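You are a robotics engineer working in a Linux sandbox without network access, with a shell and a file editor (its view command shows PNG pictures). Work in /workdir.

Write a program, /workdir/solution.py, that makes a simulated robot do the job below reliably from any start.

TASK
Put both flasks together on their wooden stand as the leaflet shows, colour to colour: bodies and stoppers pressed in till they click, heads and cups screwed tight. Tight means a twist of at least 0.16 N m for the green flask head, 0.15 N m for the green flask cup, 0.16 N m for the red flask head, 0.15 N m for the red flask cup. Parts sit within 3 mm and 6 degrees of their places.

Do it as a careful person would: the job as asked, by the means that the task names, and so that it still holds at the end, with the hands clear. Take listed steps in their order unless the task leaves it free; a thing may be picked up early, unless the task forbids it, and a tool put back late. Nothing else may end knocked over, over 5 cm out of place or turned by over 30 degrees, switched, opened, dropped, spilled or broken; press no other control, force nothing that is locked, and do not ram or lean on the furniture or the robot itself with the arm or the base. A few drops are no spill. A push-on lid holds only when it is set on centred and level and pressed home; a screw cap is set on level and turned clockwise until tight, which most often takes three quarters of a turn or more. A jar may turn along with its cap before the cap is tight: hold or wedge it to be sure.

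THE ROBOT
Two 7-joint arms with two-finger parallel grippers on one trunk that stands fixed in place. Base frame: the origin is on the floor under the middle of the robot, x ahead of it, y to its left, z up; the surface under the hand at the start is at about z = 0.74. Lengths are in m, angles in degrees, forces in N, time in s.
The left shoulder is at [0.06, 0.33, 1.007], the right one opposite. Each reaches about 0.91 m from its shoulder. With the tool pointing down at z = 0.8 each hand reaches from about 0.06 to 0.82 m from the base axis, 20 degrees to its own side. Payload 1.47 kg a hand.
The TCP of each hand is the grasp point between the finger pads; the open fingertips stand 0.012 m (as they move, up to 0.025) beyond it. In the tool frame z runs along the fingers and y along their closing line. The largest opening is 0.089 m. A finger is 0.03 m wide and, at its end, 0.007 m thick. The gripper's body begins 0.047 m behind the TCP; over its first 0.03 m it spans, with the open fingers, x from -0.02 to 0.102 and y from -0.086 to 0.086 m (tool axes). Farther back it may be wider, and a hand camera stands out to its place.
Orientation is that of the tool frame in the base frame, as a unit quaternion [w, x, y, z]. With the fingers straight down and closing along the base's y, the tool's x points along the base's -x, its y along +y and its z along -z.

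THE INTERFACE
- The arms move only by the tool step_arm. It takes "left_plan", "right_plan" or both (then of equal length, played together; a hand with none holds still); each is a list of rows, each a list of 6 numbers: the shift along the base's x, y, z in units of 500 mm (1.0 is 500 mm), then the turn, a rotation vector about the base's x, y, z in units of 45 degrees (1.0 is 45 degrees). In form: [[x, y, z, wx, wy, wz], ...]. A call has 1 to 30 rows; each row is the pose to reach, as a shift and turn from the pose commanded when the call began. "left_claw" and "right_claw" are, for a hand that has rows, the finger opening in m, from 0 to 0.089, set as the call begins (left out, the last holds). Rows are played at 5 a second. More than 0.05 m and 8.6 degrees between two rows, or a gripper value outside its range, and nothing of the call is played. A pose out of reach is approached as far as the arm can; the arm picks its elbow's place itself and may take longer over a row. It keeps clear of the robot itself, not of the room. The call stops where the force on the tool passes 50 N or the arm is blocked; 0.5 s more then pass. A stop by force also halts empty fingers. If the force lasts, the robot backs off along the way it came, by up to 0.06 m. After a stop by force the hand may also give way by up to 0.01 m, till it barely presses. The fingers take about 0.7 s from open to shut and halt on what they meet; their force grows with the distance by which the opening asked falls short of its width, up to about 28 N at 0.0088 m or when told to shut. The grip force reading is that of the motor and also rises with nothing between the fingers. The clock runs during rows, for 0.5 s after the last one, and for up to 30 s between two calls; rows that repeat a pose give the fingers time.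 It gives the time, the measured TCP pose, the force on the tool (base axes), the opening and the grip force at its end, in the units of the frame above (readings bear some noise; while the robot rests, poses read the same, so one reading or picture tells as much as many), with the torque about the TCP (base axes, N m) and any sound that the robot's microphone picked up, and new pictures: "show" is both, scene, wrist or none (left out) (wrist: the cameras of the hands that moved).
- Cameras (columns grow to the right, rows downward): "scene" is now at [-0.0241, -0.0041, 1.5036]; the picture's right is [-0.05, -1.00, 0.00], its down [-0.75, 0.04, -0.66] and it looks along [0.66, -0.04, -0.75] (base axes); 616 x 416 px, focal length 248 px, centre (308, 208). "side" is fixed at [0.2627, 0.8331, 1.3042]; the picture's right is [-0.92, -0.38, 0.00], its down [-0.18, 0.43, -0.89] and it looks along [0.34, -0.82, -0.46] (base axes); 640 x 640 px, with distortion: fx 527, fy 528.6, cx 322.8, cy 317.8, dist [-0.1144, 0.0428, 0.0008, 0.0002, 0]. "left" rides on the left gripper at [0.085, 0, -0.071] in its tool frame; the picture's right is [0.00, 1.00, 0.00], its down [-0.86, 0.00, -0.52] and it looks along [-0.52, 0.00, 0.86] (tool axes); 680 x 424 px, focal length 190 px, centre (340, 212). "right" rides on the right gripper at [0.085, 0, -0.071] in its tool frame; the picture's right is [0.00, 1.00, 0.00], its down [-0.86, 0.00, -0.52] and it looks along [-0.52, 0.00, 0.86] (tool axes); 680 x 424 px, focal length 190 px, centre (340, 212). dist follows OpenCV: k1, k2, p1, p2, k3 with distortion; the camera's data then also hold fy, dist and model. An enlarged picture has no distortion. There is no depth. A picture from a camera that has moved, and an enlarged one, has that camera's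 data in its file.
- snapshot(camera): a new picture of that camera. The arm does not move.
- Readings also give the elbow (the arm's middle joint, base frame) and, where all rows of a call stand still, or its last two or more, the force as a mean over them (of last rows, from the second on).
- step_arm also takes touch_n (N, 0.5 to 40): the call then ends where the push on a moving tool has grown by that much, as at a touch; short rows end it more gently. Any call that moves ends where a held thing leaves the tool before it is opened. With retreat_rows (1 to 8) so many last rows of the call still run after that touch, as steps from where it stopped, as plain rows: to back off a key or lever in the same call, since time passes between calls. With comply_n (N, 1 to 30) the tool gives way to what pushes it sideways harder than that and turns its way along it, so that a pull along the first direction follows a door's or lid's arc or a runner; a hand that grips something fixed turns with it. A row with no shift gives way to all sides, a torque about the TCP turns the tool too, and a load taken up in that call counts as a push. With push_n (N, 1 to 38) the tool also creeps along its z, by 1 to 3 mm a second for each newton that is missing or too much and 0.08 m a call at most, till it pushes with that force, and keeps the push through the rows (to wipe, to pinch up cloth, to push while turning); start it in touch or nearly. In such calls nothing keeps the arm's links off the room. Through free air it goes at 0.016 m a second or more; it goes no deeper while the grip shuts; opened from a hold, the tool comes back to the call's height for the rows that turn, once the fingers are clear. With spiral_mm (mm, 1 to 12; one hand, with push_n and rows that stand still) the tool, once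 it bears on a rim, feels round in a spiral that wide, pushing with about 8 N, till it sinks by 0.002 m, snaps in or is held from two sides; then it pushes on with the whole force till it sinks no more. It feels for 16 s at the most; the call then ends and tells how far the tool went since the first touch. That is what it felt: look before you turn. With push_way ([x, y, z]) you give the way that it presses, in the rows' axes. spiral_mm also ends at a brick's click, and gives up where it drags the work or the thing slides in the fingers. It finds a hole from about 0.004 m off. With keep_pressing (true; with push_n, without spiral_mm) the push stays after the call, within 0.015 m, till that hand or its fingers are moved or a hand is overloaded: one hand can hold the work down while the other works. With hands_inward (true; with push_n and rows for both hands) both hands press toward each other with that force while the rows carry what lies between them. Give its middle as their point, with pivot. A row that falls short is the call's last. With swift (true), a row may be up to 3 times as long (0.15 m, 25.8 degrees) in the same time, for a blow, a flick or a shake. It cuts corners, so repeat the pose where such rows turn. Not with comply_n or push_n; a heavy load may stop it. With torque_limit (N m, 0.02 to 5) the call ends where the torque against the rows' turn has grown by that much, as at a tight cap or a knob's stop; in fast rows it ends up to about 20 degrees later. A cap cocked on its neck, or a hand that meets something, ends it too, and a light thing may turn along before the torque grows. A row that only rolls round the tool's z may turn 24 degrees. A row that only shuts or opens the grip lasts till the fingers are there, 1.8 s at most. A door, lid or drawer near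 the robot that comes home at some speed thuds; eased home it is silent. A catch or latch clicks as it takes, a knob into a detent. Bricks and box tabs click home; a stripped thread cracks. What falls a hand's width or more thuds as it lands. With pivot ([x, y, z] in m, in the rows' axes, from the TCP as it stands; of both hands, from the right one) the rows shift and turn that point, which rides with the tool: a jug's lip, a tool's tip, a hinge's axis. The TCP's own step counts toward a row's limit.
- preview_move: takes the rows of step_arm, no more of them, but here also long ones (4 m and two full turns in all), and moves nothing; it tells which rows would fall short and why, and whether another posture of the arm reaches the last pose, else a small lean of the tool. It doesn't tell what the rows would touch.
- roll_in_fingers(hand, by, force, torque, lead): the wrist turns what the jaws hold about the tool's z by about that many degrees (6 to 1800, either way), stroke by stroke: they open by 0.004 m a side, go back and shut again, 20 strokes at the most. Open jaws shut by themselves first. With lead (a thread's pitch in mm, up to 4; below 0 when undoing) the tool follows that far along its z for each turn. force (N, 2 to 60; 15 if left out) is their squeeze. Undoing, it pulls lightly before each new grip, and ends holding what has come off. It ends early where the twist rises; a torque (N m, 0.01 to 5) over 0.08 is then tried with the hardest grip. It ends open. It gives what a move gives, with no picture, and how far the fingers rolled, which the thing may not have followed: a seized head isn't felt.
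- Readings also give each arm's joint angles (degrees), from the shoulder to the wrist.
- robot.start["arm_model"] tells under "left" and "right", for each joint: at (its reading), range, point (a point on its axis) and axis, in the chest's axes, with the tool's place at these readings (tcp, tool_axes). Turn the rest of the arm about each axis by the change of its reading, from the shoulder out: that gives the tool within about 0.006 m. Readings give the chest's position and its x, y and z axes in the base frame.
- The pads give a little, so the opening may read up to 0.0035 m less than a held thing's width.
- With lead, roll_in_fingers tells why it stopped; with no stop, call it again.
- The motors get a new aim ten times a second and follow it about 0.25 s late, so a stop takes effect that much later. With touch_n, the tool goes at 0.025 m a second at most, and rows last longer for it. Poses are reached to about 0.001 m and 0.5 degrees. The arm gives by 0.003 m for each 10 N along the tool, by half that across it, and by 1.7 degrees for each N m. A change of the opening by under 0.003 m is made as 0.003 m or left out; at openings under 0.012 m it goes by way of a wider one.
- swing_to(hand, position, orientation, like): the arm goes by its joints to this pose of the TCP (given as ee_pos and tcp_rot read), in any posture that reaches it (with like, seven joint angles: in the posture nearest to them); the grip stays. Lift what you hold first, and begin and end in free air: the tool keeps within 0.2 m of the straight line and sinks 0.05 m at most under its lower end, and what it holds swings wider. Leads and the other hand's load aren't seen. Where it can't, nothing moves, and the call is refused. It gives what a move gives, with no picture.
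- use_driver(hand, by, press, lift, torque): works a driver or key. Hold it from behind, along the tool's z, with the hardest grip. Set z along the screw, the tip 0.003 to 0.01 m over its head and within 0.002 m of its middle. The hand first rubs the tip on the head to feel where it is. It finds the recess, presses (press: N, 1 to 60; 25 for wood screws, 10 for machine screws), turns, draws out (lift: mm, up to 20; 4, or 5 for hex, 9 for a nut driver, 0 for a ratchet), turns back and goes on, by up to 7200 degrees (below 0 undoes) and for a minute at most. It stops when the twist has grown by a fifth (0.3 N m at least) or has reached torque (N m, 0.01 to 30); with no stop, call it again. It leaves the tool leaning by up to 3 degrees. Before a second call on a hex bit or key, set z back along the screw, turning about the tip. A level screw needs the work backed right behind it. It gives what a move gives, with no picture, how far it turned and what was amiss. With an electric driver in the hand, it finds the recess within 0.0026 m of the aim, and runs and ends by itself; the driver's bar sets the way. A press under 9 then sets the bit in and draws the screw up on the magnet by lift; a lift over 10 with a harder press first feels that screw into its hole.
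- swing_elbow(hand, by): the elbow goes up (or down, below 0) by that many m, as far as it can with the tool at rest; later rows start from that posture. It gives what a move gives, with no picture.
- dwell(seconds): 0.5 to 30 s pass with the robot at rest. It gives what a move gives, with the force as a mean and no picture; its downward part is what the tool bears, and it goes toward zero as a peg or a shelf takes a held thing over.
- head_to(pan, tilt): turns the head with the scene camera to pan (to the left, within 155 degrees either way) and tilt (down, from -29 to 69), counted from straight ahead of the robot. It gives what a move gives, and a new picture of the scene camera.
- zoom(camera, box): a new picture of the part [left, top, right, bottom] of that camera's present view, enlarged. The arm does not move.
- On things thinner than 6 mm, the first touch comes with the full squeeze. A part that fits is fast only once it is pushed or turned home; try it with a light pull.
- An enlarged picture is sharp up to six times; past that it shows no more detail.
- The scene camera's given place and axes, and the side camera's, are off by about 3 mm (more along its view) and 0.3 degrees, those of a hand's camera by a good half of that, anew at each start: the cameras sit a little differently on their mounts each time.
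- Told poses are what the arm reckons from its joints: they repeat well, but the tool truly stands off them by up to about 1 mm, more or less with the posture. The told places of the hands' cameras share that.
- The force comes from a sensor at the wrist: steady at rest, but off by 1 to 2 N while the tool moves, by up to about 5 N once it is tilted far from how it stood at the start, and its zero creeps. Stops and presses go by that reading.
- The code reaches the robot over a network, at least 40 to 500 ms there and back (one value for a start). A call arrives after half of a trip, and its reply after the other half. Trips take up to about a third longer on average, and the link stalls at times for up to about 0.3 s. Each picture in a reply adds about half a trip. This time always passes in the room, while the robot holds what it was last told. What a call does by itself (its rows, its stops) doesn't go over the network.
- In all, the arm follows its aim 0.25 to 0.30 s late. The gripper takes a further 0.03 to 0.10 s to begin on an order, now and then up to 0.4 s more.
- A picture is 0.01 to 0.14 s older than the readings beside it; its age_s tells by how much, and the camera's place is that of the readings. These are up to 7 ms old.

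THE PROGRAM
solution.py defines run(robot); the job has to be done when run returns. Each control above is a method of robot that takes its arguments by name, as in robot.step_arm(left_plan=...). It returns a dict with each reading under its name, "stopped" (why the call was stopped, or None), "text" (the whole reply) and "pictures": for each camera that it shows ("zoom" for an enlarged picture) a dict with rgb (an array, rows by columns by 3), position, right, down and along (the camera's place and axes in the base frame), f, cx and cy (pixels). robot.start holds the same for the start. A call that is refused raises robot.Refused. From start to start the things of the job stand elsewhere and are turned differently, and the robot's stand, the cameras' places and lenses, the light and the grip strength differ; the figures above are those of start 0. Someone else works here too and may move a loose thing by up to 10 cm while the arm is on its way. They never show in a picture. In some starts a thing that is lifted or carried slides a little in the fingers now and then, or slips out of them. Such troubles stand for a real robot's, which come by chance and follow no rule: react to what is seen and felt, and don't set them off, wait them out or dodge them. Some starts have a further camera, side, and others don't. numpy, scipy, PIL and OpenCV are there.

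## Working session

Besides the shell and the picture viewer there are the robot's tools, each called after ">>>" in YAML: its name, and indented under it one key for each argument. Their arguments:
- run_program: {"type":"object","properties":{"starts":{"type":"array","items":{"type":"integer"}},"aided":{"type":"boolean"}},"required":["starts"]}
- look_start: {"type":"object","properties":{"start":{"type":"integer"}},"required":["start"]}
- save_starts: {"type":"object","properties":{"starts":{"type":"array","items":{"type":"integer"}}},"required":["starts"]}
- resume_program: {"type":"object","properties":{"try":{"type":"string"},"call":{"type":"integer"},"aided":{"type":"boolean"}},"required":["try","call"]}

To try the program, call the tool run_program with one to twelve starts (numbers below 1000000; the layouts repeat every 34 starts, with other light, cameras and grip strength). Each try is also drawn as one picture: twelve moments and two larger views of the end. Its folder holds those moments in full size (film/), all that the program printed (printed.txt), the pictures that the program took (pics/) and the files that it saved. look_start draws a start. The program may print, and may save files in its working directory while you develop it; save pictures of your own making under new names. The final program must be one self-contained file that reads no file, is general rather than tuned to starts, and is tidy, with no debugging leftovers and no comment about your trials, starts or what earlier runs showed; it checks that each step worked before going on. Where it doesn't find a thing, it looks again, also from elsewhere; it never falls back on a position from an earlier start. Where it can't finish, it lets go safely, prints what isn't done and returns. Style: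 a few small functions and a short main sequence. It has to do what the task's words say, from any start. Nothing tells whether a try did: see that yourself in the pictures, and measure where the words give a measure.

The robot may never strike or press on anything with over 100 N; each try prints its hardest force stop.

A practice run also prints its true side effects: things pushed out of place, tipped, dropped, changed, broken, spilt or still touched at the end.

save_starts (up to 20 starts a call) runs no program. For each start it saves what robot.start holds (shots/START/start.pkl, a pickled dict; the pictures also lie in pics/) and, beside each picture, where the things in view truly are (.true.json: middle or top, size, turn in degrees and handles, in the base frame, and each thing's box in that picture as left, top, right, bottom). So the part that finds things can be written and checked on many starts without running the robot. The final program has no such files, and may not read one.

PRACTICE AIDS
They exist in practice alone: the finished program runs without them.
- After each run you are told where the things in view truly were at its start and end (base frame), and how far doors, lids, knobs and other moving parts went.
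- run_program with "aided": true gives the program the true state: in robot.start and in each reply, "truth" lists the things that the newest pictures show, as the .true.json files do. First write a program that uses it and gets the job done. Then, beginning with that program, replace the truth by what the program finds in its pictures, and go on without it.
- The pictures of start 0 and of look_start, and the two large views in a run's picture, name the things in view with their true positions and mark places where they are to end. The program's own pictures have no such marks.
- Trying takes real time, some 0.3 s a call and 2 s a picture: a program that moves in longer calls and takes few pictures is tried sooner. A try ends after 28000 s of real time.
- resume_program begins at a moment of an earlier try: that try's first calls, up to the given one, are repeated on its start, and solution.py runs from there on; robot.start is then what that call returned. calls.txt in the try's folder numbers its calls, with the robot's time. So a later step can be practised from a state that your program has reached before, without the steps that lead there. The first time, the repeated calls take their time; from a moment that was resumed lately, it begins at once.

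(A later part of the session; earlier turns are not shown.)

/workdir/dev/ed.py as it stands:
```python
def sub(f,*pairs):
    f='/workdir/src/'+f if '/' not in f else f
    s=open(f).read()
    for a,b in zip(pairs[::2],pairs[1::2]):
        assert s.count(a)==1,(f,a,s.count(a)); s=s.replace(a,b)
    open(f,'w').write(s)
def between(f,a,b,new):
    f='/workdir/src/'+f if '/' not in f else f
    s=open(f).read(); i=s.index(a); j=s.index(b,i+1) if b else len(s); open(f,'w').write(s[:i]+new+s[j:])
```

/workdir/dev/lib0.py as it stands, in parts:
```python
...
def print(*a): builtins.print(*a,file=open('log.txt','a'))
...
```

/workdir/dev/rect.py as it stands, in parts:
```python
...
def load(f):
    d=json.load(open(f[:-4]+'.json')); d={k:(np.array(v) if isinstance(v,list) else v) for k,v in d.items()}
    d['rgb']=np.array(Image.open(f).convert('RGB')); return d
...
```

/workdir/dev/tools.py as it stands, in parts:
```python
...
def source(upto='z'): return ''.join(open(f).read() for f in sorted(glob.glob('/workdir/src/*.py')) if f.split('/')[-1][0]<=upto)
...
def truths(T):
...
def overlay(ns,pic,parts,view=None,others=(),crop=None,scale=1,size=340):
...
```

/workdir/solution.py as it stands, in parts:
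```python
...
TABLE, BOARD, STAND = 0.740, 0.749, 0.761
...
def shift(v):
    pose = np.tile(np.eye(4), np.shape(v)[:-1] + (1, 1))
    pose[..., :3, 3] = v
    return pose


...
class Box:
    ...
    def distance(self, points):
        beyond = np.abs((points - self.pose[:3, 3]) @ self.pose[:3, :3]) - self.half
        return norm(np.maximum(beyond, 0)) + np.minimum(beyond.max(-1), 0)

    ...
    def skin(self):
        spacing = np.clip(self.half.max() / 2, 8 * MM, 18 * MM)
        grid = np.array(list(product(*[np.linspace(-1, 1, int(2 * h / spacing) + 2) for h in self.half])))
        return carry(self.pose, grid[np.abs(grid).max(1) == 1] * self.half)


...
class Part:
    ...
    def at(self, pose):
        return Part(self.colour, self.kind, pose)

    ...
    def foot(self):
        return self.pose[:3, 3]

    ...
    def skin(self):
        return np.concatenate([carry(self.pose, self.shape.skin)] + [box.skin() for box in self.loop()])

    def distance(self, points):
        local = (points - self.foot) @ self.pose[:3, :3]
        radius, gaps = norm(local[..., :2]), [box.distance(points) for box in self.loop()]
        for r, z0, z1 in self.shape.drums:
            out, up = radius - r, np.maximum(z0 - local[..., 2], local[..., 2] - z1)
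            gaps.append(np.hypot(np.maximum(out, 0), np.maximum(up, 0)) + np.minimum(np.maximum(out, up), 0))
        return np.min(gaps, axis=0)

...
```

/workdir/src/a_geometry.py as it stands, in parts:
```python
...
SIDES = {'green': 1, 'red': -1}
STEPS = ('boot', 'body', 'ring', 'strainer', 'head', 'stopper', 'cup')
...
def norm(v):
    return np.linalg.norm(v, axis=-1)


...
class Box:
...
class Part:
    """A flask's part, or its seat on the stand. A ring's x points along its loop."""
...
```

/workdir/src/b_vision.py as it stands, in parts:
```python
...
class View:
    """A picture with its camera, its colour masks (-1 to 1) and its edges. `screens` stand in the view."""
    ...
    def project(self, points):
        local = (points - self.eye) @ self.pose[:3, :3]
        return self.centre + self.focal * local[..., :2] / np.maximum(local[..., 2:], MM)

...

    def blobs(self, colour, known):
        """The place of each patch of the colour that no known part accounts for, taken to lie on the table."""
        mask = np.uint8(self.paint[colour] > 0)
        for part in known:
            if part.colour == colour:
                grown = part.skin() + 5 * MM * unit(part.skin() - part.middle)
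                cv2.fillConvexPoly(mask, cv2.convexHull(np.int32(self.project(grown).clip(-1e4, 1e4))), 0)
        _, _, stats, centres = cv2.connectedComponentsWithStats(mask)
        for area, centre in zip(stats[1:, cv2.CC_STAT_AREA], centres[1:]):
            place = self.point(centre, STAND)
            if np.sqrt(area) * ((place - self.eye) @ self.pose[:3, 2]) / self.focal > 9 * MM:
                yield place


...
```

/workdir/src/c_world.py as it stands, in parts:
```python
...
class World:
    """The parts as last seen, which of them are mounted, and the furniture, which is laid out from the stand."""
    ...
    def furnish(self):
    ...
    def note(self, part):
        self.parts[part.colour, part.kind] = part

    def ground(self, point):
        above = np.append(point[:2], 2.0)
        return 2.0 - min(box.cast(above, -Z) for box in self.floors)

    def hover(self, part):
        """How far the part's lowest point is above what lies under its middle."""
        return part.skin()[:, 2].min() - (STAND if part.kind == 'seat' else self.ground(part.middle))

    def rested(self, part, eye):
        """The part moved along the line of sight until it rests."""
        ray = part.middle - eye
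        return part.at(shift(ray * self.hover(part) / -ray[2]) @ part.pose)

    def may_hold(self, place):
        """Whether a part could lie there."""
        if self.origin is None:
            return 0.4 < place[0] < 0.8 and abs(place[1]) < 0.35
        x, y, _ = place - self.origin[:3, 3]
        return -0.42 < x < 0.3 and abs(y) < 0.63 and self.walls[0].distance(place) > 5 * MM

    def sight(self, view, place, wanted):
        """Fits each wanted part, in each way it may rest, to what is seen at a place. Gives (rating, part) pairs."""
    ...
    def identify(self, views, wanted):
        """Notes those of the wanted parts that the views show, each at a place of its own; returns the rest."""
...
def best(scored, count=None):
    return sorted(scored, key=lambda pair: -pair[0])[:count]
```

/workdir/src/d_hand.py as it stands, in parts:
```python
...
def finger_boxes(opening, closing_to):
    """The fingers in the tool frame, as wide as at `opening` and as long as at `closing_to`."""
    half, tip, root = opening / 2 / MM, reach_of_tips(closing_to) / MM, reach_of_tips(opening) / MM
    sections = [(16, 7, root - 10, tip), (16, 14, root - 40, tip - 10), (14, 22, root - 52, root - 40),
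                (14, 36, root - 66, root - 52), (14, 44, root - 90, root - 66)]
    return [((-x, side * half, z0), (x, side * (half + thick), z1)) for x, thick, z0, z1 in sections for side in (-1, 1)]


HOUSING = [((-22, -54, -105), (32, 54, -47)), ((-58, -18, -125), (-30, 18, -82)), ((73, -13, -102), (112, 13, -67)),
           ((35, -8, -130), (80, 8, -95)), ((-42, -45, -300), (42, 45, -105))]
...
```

```bash
cd /workdir; cat runs/019_start58/log.txt | cut -c1-220; grep -h -E "^(stand|mount)" runs/019_start{50,41,62}/log.txt; python3 - <<'E'
import pickle,sys
sys.path.insert(0,'dev')
from tools import *
for s in (58,50,41,62):
    d=pickle.load(open(f'runs/019_start{s}/survey.pkl','rb'))
    print(s,[ (v['tag'],v['hand'][0],v['point'] is not None) for v in d['views']].__len__(), {k:v[0]*1e3 for k,v in truths(d['truth']).items() if k[1]=='seat'})
E
```

```text
    #1 t5 swing l [ 499.7  150.2 1070.3] F [ 0.1  0.  -0.1] Tz 0.01 w 88.8 J [ 15 -18  10 126 -10  49  30] 
    #2 t9 swing r [ 499.4 -149.7 1070.1] F [ 0.  -0.1  0.2] Tz 0.00 w 88.8 J [ 15 -18  10 126 -10  49  30] 
    #3 t10 step_ l plan=2 claw=0.089 [ 500.7  149.7 1069.5] F [ 0.2 -0.3 -0.4] Tz 0.04 w 88.8 J [ 15 -18  10 126 -10  49  30] 
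    #4 t12 step_ r plan=2 claw=0.089 [ 500.7 -150.4 1070.2] F [ 0.1 -0.1  0.2] Tz 0.00 w 88.8 J [ 15 -18  10 126  -9  49  30] 
stand [602.5 158.1 740. ]
    #7 t16 step_ r plan=7 [ 329.3 -301.8 1029.3] F [ 0.  -0.3  0.1] Tz 0.00 w 88.8 J [ 13 -42  -5 142  -3  80   9] 
    #8 t21 step_ l plan=19 [558.9 225.4 924.7] F [-0.2 -0.1 -0.1] Tz 0.02 w 88.8 J [  22    1  -10  128    0   36 -110] 
    #10 t26 step_ l plan=18 [559.  225.4 926.2] F [ 0.   0.2 -0.2] Tz -0.01 w 88.8 J [ 21   1 -10 128   0  36   0] 
    #12 t31 step_ l plan=18 [558.9 225.9 924.9] F [ 0.1  0.2 -0.3] Tz -0.01 w 88.8 J [ 21   1  -9 128   0  36 110] 
    #14 t36 step_ l plan=18 [482.7 241.6 904.3] F [ 0.   0.  -0.2] Tz 0.01 w 88.8 J [ 30 -12 -18 145  -7  31   6] 
    #16 t39 step_ l plan=4 [ 533.6  230.3 1021.9] F [0.  0.2 0.1] Tz -0.01 w 88.8 J [ 30 -10 -17 123  -4  52   3] 
mount [-2.8 -0.2  0. ] [ -3.4 -13.6 -10.1] seat [602.6 220.1 761. ] [ -8.3  -0.4 -13.8  14.6 -17.2  -3.9   4.4  -4.3  -5.9  -5.1  27.8   1.8  -7.1   6.9  -2.3]
    #18 t41 step_ l plan=4 [ 500.4  298.3 1069.8] F [ 0.1 -0.1 -0.3] Tz 0.01 w 88.8 J [ 23 -27 -15 134 -13  48  14] 
    #25 t47 step_ l plan=8 [ 499.8  578.5 1070.6] F [-0.1 -0.2 -0.3] Tz 0.02 w 88.8 J [ 25 -20 -53 120  -5  50 -27] 
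    #31 t52 step_ l plan=7 [ 329.8  419.4 1029.2] F [-0.2  0.2 -0.1] Tz 0.00 w 88.8 J [ 13 -43 -23 140 -15  81  -2] 
    #32 t56 step_ r plan=12 [568.   72.5 925.5] F [ 0.1 -0.1  0.2] Tz 0.00 w 88.8 J [ 24  27  17  94 -11  46 117] 
    #34 t61 step_ r plan=18 [568.9  71.9 924.6] F [0.1 0.3 0.1] Tz -0.01 w 88.8 J [ 10  30  35  93 -23  48  14] 
    #36 t66 step_ r plan=18 [567.6  72.2 925.3] F [-0.1  0.   0.1] Tz -0.01 w 88.8 J [ -4  38  54  93 -39  52 -87] 
    #38 t72 step_ r plan=18 [507.2  24.7 905.2] F [-0.1  0.   0.2] Tz -0.01 w 88.8 J [  0  17  40 115 -18  37  12] 
    #40 t74 step_ r plan=4 [ 547.4   56.1 1021.4] F [-0.1  0.2  0.3] Tz -0.01 w 88.8 J [  5  21  40  91 -17  58  10] 
mount [0.9 1.7 0.8] [  1.  -21.5   4.3] seat [601.2 100.9 761. ] [ 10.    2.7  -3.5  -6.5 -21.1  -0.6  -3.2  12.5  -4.6  16.7  15.2   2.6 -14.4  -5.4  -3.1]
    #42 t77 step_ r plan=8 [ 499.8   18.  1070.4] F [ 0.  -0.1  0.4] Tz 0.00 w 88.8 J [  9   2  36 105 -22  57  54] 
    #48 t83 step_ r plan=8 [ 500.2 -261.8 1069.4] F [-0.2  0.1  0.2] Tz -0.02 w 88.8 J [  0 -25   9 133   0  47  10] 
    #54 t88 step_ r plan=5 [ 330.3 -301.8 1030.6] F [ 0.2 -0.1  0.2] Tz 0.00 w 88.8 J [  2 -42   3 142   2  80   4] 
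stand [ 604.  -140.9  740. ]
mount [-0.1 -0.4  0.4] [-3.3  4.8 12.7] seat [603.1 -79.3 761.2] [-11.1  20.2   3.2   4.6 -12.9  -1.8 -12.1 -17.3  -8.1   8.2   6.3   1.5   9.2   5.2  -0.5]
mount [-0.9  0.3 -0.7] [-10.6  -2.8   3.2] seat [ 603.3 -200.9  760.8] [-13.6  -9.9 -14.3 -10.8  -9.2  -5.1  17.5  -3.7 -15.    3.7  28.    4.7   2.6  13.2  -5.7]
stand [602.9 -90.6 740. ]
mount [-1.4  0.5 -2.9] [-9.6  0.1 -1.4] seat [603.2 -29.9 760.5] [-10.5  -5.8 -16.   -2.9  -1.9  -0.5  11.5  -2.7 -13.6  -3.5   9.2  -0.9   3.8   8.6   2.3]
mount [-1.5 -0.1 -0.9] [ 1.4 -8.4 -3.4] seat [ 602.4 -149.9  760.9] [ -6.4   2.2 -11.4   6.5  -7.   -3.4   1.4  -3.2  -9.6  -0.7  12.3   4.   -2.9   0.8  -1. ]
stand [654.3   9.6 740. ]
mount [ 0.6 -2.1 -0.5] [-6.8 -7.  15.4] seat [653.3  69.8 761.1] [-17.8  -9.   -4.4 -14.3  -0.9  -3.6  14.9 -14.6  -3.2  22.3  10.8  -3.4  -1.5  19.2  -1.9]
mount [-0.6 -0.1 -1.2] [-1.9 -1.1  5.5] seat [654.  -49.1 760.8] [ -8.3  29.4  -4.1  13.5 -44.4  -6.9 -15.6 -13.4  -9.1   5.   15.2   5.4   3.5   8.4 -13.7]
58 33 {('green', 'seat'): array([603. , 220. , 764.5]), ('red', 'seat'): array([603. , 100. , 764.5])}
50 32 {('green', 'seat'): array([603. , -80. , 764.5]), ('red', 'seat'): array([ 603. , -200. ,  764.5])}
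41 36 {('green', 'seat'): array([603. , -30. , 764.5]), ('red', 'seat'): array([ 603. , -150. ,  764.5])}
62 34 {('green', 'seat'): array([653. ,  70. , 764.5]), ('red', 'seat'): array([653. , -50. , 764.5])}
```

```bash
cd /workdir; cat > dev/t_ident.py <<'E'
import sys,os; os.environ['OMP_NUM_THREADS']='1'
sys.path.insert(0,'/workdir/dev')
from tools import *
ns={}; exec(source('d'),ns); globals().update(ns)
def load(f,tags=('survey',)):
    d=pickle.load(open(f,'rb')); w=World()
    for k,p in d['seats'].items():
        if k[1]=='seat': w.note(Part(*k,p))
    w.furnish(); views=[]
    for v in d['views']:
        if v['tag'] in tags and v['point'] is not None:
            p=dict(v['pic']); p['rgb']=cv2.imdecode(p['rgb'],1)
            vv=View(p,v['mount'],[Box(*c,v['pose']) for c in finger_boxes(v['width'],v['width'])+HOUSING[:1]]); vv.picture=p; views.append(vv)
    return d,w,views
if __name__=='__main__':
  for f in sys.argv[1:]:
    d,w,views=load(f); T=truths(d['truth']); t0=time.process_time()
    log=[]; sight=w.sight
    def spy(*a):
        r=list(sight(*a)); log.extend(r); return r
    w.sight=spy
    miss=w.identify(views,[Part(c,k) for c in SIDES for k in STEPS])
    print(f,len(views),'views %.0f s'%(time.process_time()-t0),'missing',[str(m) for m in miss])
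    for k,(c,tilt,yaw) in sorted(T.items()):
        if k[1]=='seat': continue
        here=best([(s,p) for s,p in log if norm((p.middle-c)[:2])<0.02+0.02*(k[1]=='body')])
        right=next((s for s,p in here if p.kind==k[1] and abs(p.tilt-tilt)<14),0)
        wrong=next(((s,p) for s,p in here if not(p.kind==k[1] and abs(p.tilt-tilt)<25)),None)
        p=w.parts.get(k)
        err=(p.middle-c)*1e3 if p else None
        bad=p is None or norm(err)>3.5 or abs(p.tilt-tilt)>4 or (wrong and right-wrong[0]<0.15) or right<0.7
        if bad or '-v' in os.environ.get('V',''): print('   ',k,'tilt %.0f'%tilt,'got',p and '%.0f'%p.tilt,err,'right %.2f'%right,'wrong',wrong and '%.2f %s %.0f'%(wrong[0],wrong[1].kind,wrong[1].tilt))
E
V=-v python3 dev/t_ident.py runs/019_start{58,50}/survey.pkl > /tmp/a.txt & V=-v python3 dev/t_ident.py runs/019_start{41,62}/survey.pkl > /tmp/b.txt; wait; cat /tmp/a.txt /tmp/b.txt
```

```text
runs/019_start58/survey.pkl 17 views 34 s missing []
    ('green', 'body') tilt 90 got 90 [-0.6  0.2  0.1] right 0.72 wrong 0.26 cup 88
    ('green', 'boot') tilt 0 got 0 [-0.8 -0.3  0. ] right 1.60 wrong 0.71 boot 180
    ('green', 'cup') tilt 0 got 0 [-1.6  0.4  0.1] right 0.93 wrong 0.43 head 0
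    ('green', 'head') tilt 0 got 0 [-0.9  0.1  0. ] right 1.15 wrong 0.80 cup 5
    ('green', 'ring') tilt 0 got 0 [-1.9 -0.2  0.5] right 1.08 wrong 0.28 strainer 82
    ('green', 'stopper') tilt 0 got 0 [-0.6  0.4  0. ] right 0.70 wrong 0.68 stopper 55
    ('green', 'strainer') tilt 84 got 83 [-2.4  0.6  0.8] right 0.84 wrong 0.49 stopper 86
    ('red', 'body') tilt 90 got 91 [-1.7  0.8  0.6] right 0.90 wrong 0.08 cup 0
    ('red', 'boot') tilt 15 got 15 [-1.9 -0.1  0.2] right 1.62 wrong 0.71 boot 180
    ('red', 'cup') tilt 0 got 0 [-0.6  0.   0. ] right 0.86 wrong 0.46 head 0
    ('red', 'head') tilt 0 got 0 [-1.9  0.7  0. ] right 1.24 wrong 0.81 cup 0
    ('red', 'ring') tilt 0 got 0 [-0.4 -0.3  0.5] right 1.00 wrong 0.27 strainer 85
    ('red', 'stopper') tilt 0 got 0 [-1.7  0.8  0. ] right 0.79 wrong 0.76 stopper 55
    ('red', 'strainer') tilt 0 got 0 [-1.   0.2  0. ] right 1.25 wrong 0.34 strainer 86
runs/019_start50/survey.pkl 16 views 35 s missing []
    ('green', 'body') tilt 0 got 0 [-0.   0.6  0. ] right 1.06 wrong 0.28 strainer 90
    ('green', 'boot') tilt 11 got 11 [-0.  -0.1 -0.1] right 1.52 wrong 0.46 cup 0
    ('green', 'cup') tilt 0 got 0 [ 0.4 -1.5  0.1] right 0.93 wrong 0.46 head 3
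    ('green', 'head') tilt 0 got 0 [-0.4  0.4  0. ] right 1.10 wrong 0.72 cup 4
    ('green', 'ring') tilt 0 got 0 [ 1.2 -1.7  0.5] right 1.09 wrong 0.26 strainer 86
    ('green', 'stopper') tilt 0 got 0 [-0.2  0.3  0. ] right 0.61 wrong 0.55 stopper 53
    ('green', 'strainer') tilt 84 got 84 [ 0.1 -1.4  0.4] right 0.89 wrong 0.47 stopper 84
    ('red', 'body') tilt 90 got 90 [ 0.4 -1.   0.1] right 0.97 wrong 0.19 cup 24
    ('red', 'boot') tilt 0 got 0 [ 0.6 -1.3  0. ] right 1.81 wrong 0.77 boot 180
    ('red', 'cup') tilt 0 got 0 [-0.3  0.3  0.1] right 0.86 wrong 0.39 boot 21
    ('red', 'head') tilt 0 got 0 [ 0.4 -1.   0. ] right 1.24 wrong 0.69 cup 0
    ('red', 'ring') tilt 0 got 0 [-0.5  0.2  0.5] right 0.98 wrong 0.26 strainer 87
    ('red', 'stopper') tilt 0 got 0 [ 0.7 -1.   0. ] right 0.81 wrong 0.70 stopper 62
    ('red', 'strainer') tilt 0 got 0 [0.  0.6 0. ] right 1.26 wrong 0.35 head 0
runs/019_start41/survey.pkl 20 views 57 s missing []
    ('green', 'body') tilt 0 got 0 [-0.   0.6  0.1] right 1.10 wrong 0.36 cup 0
    ('green', 'boot') tilt 18 got 17 [-0.   0.7  0.6] right 1.51 wrong 0.45 cup 0
    ('green', 'cup') tilt 0 got 1 [-0.6 -0.4  0.6] right 0.89 wrong 0.48 head 0
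    ('green', 'head') tilt 0 got 0 [0.1 1.  0. ] right 1.08 wrong 0.71 cup 0
    ('green', 'ring') tilt 0 got 0 [-0.5  0.1  0.5] right 0.98 wrong 0.24 strainer 87
    ('green', 'stopper') tilt 0 got 0 [-0.1  1.   0. ] right 0.93 wrong 0.72 stopper 58
    ('green', 'strainer') tilt 0 got 0 [-0.4 -0.2  0. ] right 1.15 wrong 0.28 strainer 86
    ('red', 'body') tilt 91 got 90 [ 3.7  1.4 -7.9] right 0.74 wrong 0.34 strainer 91
    ('red', 'boot') tilt 13 got 13 [-0.7  0.2  0.4] right 1.45 wrong 0.47 cup 0
    ('red', 'cup') tilt 0 got 0 [0.  0.7 0.1] right 0.81 wrong 0.51 boot 14
    ('red', 'head') tilt 0 got 0 [-0.5 -0.2  0. ] right 1.02 wrong 0.77 cup 4
    ('red', 'ring') tilt 13 got 12 [0.4 0.9 2.6] right 0.81 wrong 0.34 head 0
    ('red', 'stopper') tilt 0 got 0 [-0.3  0.1  0. ] right 0.84 wrong 0.65 stopper 59
    ('red', 'strainer') tilt 0 got 0 [-0.1  1.   0. ] right 1.32 wrong 0.30 strainer 88
runs/019_start62/survey.pkl 18 views 51 s missing ['red body', 'red ring']
    ('green', 'body') tilt 99 got 99 [ 0.5 -0.5 -0.5] right 0.84 wrong 0.22 cup 0
    ('green', 'boot') tilt 0 got 0 [1.7 0.7 0. ] right 1.77 wrong 0.76 boot 180
    ('green', 'cup') tilt 0 got 1 [1.4 0.  0.6] right 0.86 wrong 0.37 head 0
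    ('green', 'head') tilt 0 got 0 [-0.2  0.1  0. ] right 1.18 wrong 0.76 cup 5
    ('green', 'ring') tilt 20 got 19 [0.7 0.2 0.1] right 0.95 wrong 0.28 strainer 85
    ('green', 'stopper') tilt 0 got 0 [ 0.4 -0.   0. ] right 0.85 wrong 0.76 stopper 57
    ('green', 'strainer') tilt 0 got 0 [1.7 0.7 0. ] right 1.28 wrong 0.31 strainer 87
    ('red', 'body') tilt 90 got None None right 0.58 wrong 0.17 cup 0
    ('red', 'boot') tilt 0 got 0 [1.9 0.9 0. ] right 1.74 wrong 0.69 boot 180
    ('red', 'cup') tilt 0 got 0 [-0.5 -0.   0.1] right 0.82 wrong 0.43 head 0
    ('red', 'head') tilt 0 got 0 [1.4 0.3 0. ] right 1.19 wrong 0.77 cup 0
    ('red', 'ring') tilt 0 got None None right 0.00 wrong None
    ('red', 'stopper') tilt 0 got 0 [2.2 0.7 0. ] right 0.96 wrong 0.69 stopper 56
    ('red', 'strainer') tilt 0 got 0 [0.5 0.  0. ] right 1.14 wrong 0.40 strainer 88
```

```bash
cd /workdir; cat > /tmp/v1.py <<'E'
import sys; sys.path.insert(0,'/workdir/dev')
from t_ident import *
ims=[]
def show(f,k,r,extra=None):
    d,w,views=load(f); T=truths(d['truth']); c=T[k][0]; print(k,T[k])
    vs=sorted(views,key=lambda v:norm((v.project(c)-v.size/2)/v.size))[:2]
    for v in vs[:1]:
        res=best(list(w.sight(v,c,[Part(*k)])),2)
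        print([(round(s,2),p.middle*1e3,p.tilt) for s,p in res], v.size, v.focal)
        ims.append(overlay(ns,v.picture,[],v,crop=(c,r),size=400))
        for s,p in res[:2]: ims.append(overlay(ns,v.picture,[p],v,crop=(c,r),size=400))
        while len(ims)%3: ims.append(ims[-1])
show('runs/019_start62/survey.pkl',('red','body'),0.11)
show('runs/019_start62/survey.pkl',('red','ring'),0.08)
show('runs/019_start41/survey.pkl',('red','body'),0.11)
show('runs/019_start50/survey.pkl',('green','stopper'),0.025)
cv2.imwrite('/tmp/o.png',np.vstack([np.hstack(ims[i:i+3]) for i in range(0,len(ims),3)])[...,::-1])
E
python3 /tmp/v1.py
```

```text
('red', 'body') (array([ 0.9, -0.3,  0.8]), 90, -16.0)
[(0.57, array([ 871.4, -340. ,  767.4]), 89.71566966268756), (0.01, array([ 871. , -325.4,  773. ]), 97.67775550845506)] [680 424] 632.7
('red', 'ring') (array([0.5, 0.4, 0.8]), 0, 168.0)
[] [680 424] 888.8
('red', 'body') (array([ 0.7, -0.1,  0.8]), 91, -59.0)
[(0.74, array([ 748.7, -144.6,  767.1]), 89.9509439103215), (0.74, array([ 748.7, -144.6,  767.1]), 89.94624460824048)] [680 424] 795.5
('green', 'stopper') (array([0.6, 0.2, 0.8]), 0, 83.0)
[(0.6, array([631.6, 248.3, 758. ]), 0.0038845076206913934), (0.55, array([633.7, 247. , 759.7]), 52.571214237747945)] [680 424] 933.9
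```

View /tmp/o.png

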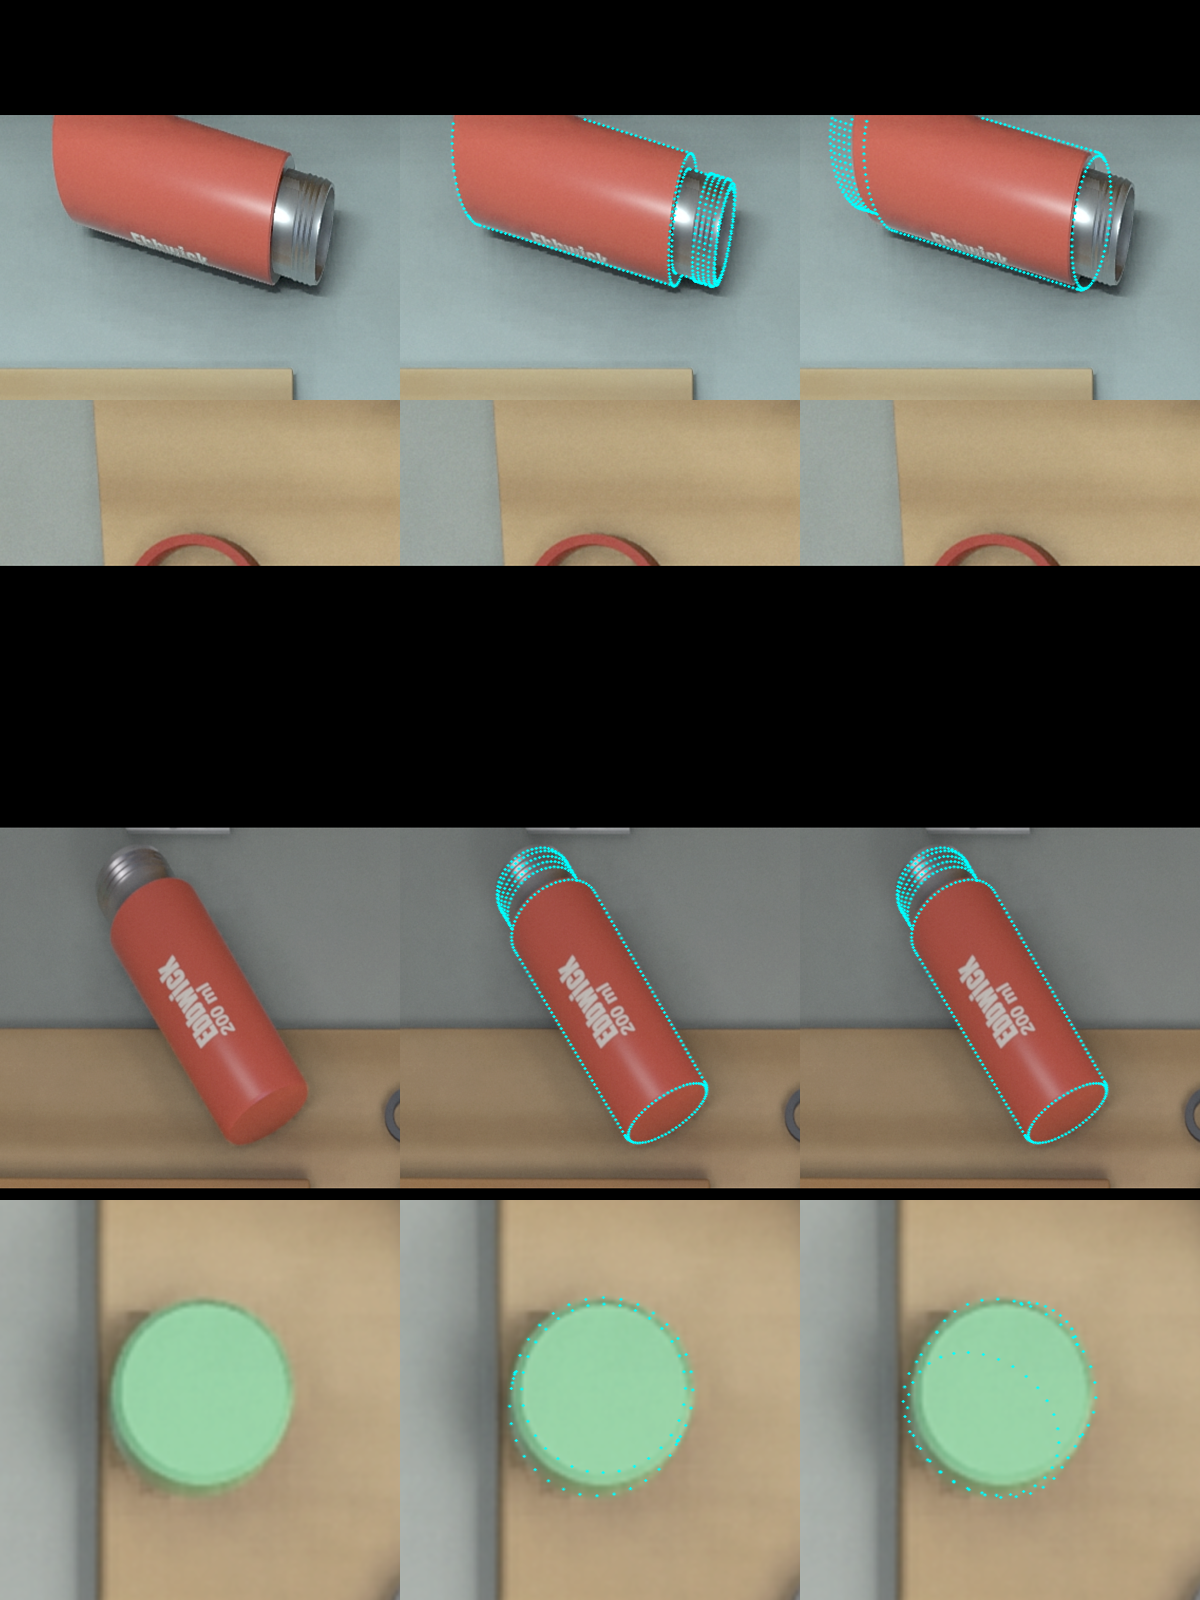

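```bash
cd /workdir; cat > /tmp/v2.py <<'E'
import sys; sys.path.insert(0,'/workdir/dev')
from t_ident import *
ims=[]
for s in (62,58,41,50):
    d=pickle.load(open(f'runs/019_start{s}/survey.pkl','rb')); T=truths(d['truth'])
    for v in d['views']:
        if v['tag']=='survey' and v['point'] is None:
            p=dict(v['pic']); p['rgb']=cv2.imdecode(p['rgb'],1); vv=View(p,v['mount'])
            for k in (('red','ring'),('green','ring'),('red','stopper'),('green','stopper')):
                c=T[k][0]
                if abs(c[1]-v['pose'][1,3])<0.17:
                    u=vv.project(c).astype(int); m=vv.paint[k[0]][max(u[1]-16,0):u[1]+16,u[0]-18:u[0]+18]
                    print(s,k,u,[(t,int((m>t).sum()),int(cv2.connectedComponentsWithStats(np.uint8(m>t))[2][1:,4].max(initial=0))) for t in (0,-0.5,-0.9)])
            if s==62: ims.append(np.hstack([p['rgb'],np.dstack([(vv.paint['red']>-0.9)*127+(vv.paint['red']>0)*128,(vv.paint['green']>-0.9)*127+(vv.paint['green']>0)*128,0*vv.paint['red']]).astype(np.uint8)]))
cv2.imwrite('/tmp/o.png',np.vstack(ims[1:3])[...,::-1])
st=pickle.load(open('shots/0/start.pkl','rb'))
for h in ('left','right'): print([ (j['range']) for j in (st['arm_model'][h]['joints'] if isinstance(st['arm_model'][h],dict) and 'joints' in st['arm_model'][h] else [])], list(st['arm_model'][h]))
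E
python3 /tmp/v2.py; grep -h -A12 "def hold\|def screw\|def press" -r /tmp/*.py dev/*.py 2>/dev/null | head -60; grep -h "heard\|rolled" runs/01[1-6]_start0/printed.txt runs/01[1-6]_start0/calls.txt runs/01[1-6]_start0/log.txt 2>/dev/null | cut -c1-260 | head -20
```

```text
62 ('red', 'ring') [366 199] [(0, 0, 0), (-0.5, 32, 32), (-0.9, 102, 97)]
62 ('green', 'stopper') [390 112] [(0, 123, 123), (-0.5, 136, 136), (-0.9, 147, 147)]
62 ('green', 'ring') [407 208] [(0, 327, 327), (-0.5, 378, 378), (-0.9, 439, 439)]
62 ('red', 'stopper') [357 123] [(0, 156, 156), (-0.5, 165, 165), (-0.9, 173, 173)]
62 ('green', 'ring') [281 208] [(0, 321, 321), (-0.5, 372, 372), (-0.9, 410, 410)]
58 ('red', 'ring') [265 200] [(0, 179, 179), (-0.5, 249, 248), (-0.9, 287, 287)]
58 ('red', 'ring') [393 200] [(0, 119, 108), (-0.5, 218, 218), (-0.9, 280, 280)]
58 ('green', 'stopper') [386 164] [(0, 103, 103), (-0.5, 115, 115), (-0.9, 124, 124)]
58 ('green', 'ring') [326 257] [(0, 236, 236), (-0.5, 280, 280), (-0.9, 330, 330)]
58 ('red', 'stopper') [306 100] [(0, 194, 194), (-0.5, 208, 208), (-0.9, 220, 220)]
41 ('green', 'stopper') [297 130] [(0, 151, 109), (-0.5, 174, 121), (-0.9, 187, 127)]
41 ('red', 'ring') [344 196] [(0, 213, 213), (-0.5, 270, 264), (-0.9, 307, 307)]
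41 ('red', 'stopper') [363 150] [(0, 174, 174), (-0.5, 191, 191), (-0.9, 209, 209)]
41 ('green', 'ring') [293 226] [(0, 101, 101), (-0.5, 174, 154), (-0.9, 225, 225)]
50 ('red', 'ring') [383 208] [(0, 34, 20), (-0.5, 131, 131), (-0.9, 207, 207)]
50 ('green', 'stopper') [354 149] [(0, 119, 105), (-0.5, 134, 116), (-0.9, 151, 130)]
50 ('green', 'ring') [315 199] [(0, 113, 109), (-0.5, 205, 205), (-0.9, 247, 247)]
50 ('red', 'stopper') [308 114] [(0, 182, 182), (-0.5, 192, 192), (-0.9, 204, 204)]
[] ['at', 'range', 'point', 'axis', 'slides', 'tcp', 'tool_axes']
[] ['at', 'range', 'point', 'axis', 'slides', 'tcp', 'tool_axes']
      >> heard: snap
      >> heard: thud
      >> heard: thud
      >> fingers rolled: 360.0
      >> fingers rolled: 341.0
```

View /tmp/o.png

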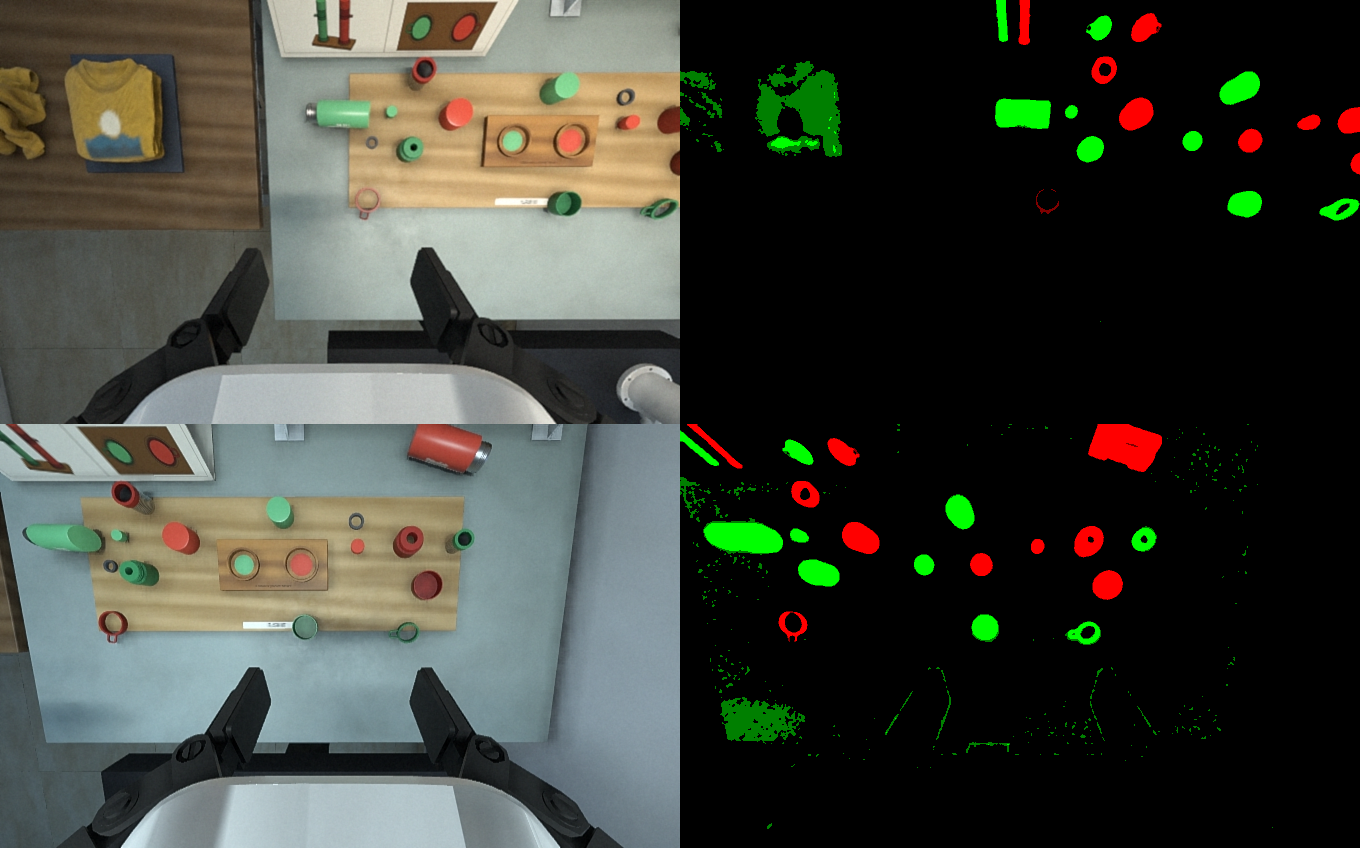

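```bash
cd /workdir; python3 - <<'E'
import pickle,sys
st=pickle.load(open('shots/0/start.pkl','rb')); print(st['arm_model']['left']['range'])
sys.path.insert(0,'dev')
from ed import *
sub('b_vision.py','def blobs(self, colour, known):','def blobs(self, colour, known, level=0.0):','self.paint[colour] > 0)','self.paint[colour] > level)')
between('c_world.py','    def ground(self','    def may_hold','''    def hover(self, part):
        """How far the part is from resting on the table, the board or the stand."""
        return part.foot[2] - STAND if part.kind == 'seat' else self.headroom(part.skin())

    def headroom(self, points):
        return min(box.distance(points).min() for box in self.floors)

    def rested(self, part, eye):
        """The part moved along the line of sight until it rests."""
        ray = part.middle - eye
        for _ in range(2):
            part = part.at(shift(ray * self.hover(part) / -ray[2]) @ part.pose)
        return part

''')
E
cat runs/016_start0/solution.py | sed -n '/^def run/,$p' | head -70; grep -h -B3 -A3 "rolled" runs/01[1-6]_start0/printed.txt | cut -c1-240 | head -40
```

```text
[[-175.0, 175.0], [-116.0, 118.0], [-175.0, 175.0], [-3.0, 181.0], [-175.0, 175.0], [-95.0, 178.0], [-175.0, 175.0]]
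def run(robot):
    b=B(robot); h='right'; d=0.0278
    b.note(robot.snapshot(camera=h)); b.fresh()
    def info(n='red flask head'): 
        print('bottom at %.4f'%(b.pose(h)[0][2]-d),[ (b.truth[n]['yaw']) for n in (n,'red flask head','red flask body','red carry ring','flask stand')],b.truth[n]['foot_top_z'],b.truth['red flask body']['centre'],b.truth['red flask body']['tilt'],'L',b.last['left_ft_force'],b.last['left_ft_torque'])
    S=lambda z: np.r_[0.606,-0.1495,z]
    d=tip(0)+0.018
    b.to(h,S(0.947+tip(0)),claw=0.0); b.move(h,S(0.93+tip(0)),touch_n=3); info('red spout stopper')
    for k in range(7):
        r=b.note(robot.step_arm(right_plan=[[-0.0004,-0.00015,-0.002,0,0,0],[-0.0008,-0.0003,-0.004,0,0,0]])); print(r['right_ee_pos'],r['right_ft_force']); b.extra(r); info('red spout stopper')
        if 'heard' in r['text'] or r['right_ft_force'][2]>40: break
    b.note(robot.step_arm(right_plan=[[0.002,0,0.04,0,0,0]])); b.to(h,S(1.0)); info('red spout stopper'); b.zoom('left',S(0.92),0.04)
    # fine moves
    for dx in (0.3,0.3,0.3,-0.3,-0.3,-0.3,1,-1,0.5,0.5,0,0):
        r=b.note(robot.step_arm(right_plan=[[dx/500,0,0,0,0,0]]*2)); print(dx,r['right_ee_pos'],r['right_tcp_rot'])
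    for dx in (-3,-3,3,3,-10,10):
        r=b.note(robot.step_arm(right_plan=[[0,0,dx/500,0,0,0]]*2)); print('z',dx,r['right_ee_pos'],r['right_tcp_rot'])
    b.move('left',claw=0.08,hold=1); p,R=b.pose('left'); b.move('left',p-R[:,2]*0.08); JL=b.last['left_joint angles']; PL=b.pose('left')[0]
    gol(b,'left',[0.5,0.05,1.02],R,JL); JH=b.last['left_joint angles']; go(b,'left',[0.45,0.3,1.0],down(0))
    b.to(h,[0.4,-0.2,1.0],down(0))
    d=b.pick(h,'red flask cup',0.054,0.022,0,lift=0.22)
    b.to(h,S(0.955+d),down(20)); b.zoom(h,S(0.95),0.04)
    gol(b,'left',[0.5,0.05,1.02],R,JH); gol(b,'left',PL,R,JL); b.move('left',p-R[:,2]*0.02,R); b.move('left',p,R,touch_n=4); b.move('left',claw=0,hold=1)
    b.to(h,S(0.945+d)); b.move(h,S(0.91+d),touch_n=3); info('red flask cup'); b.zoom('left',S(0.92),0.04)
    for k in range(6):
        r=b.note(robot.roll_in_fingers(hand=h,by=360,force=15,torque=0.25,lead=3)); print(r['t'],r['right_ee_pos'],r['right_ft_force'],r['right_ft_torque'],r['right_joint angles'],r['stopped']); b.extra(r); info('red flask cup')
        if r['stopped']: break
    b.zoom('left',S(0.92),0.04)
    b.move(h,claw=0,hold=1)
    for k in range(6):
        r=b.move(h,None,rv([0,0,-2.5])@b.pose(h)[1],hold=1); info('red flask cup')
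        if abs(r['right_ft_torque'][2])>0.4: break
```

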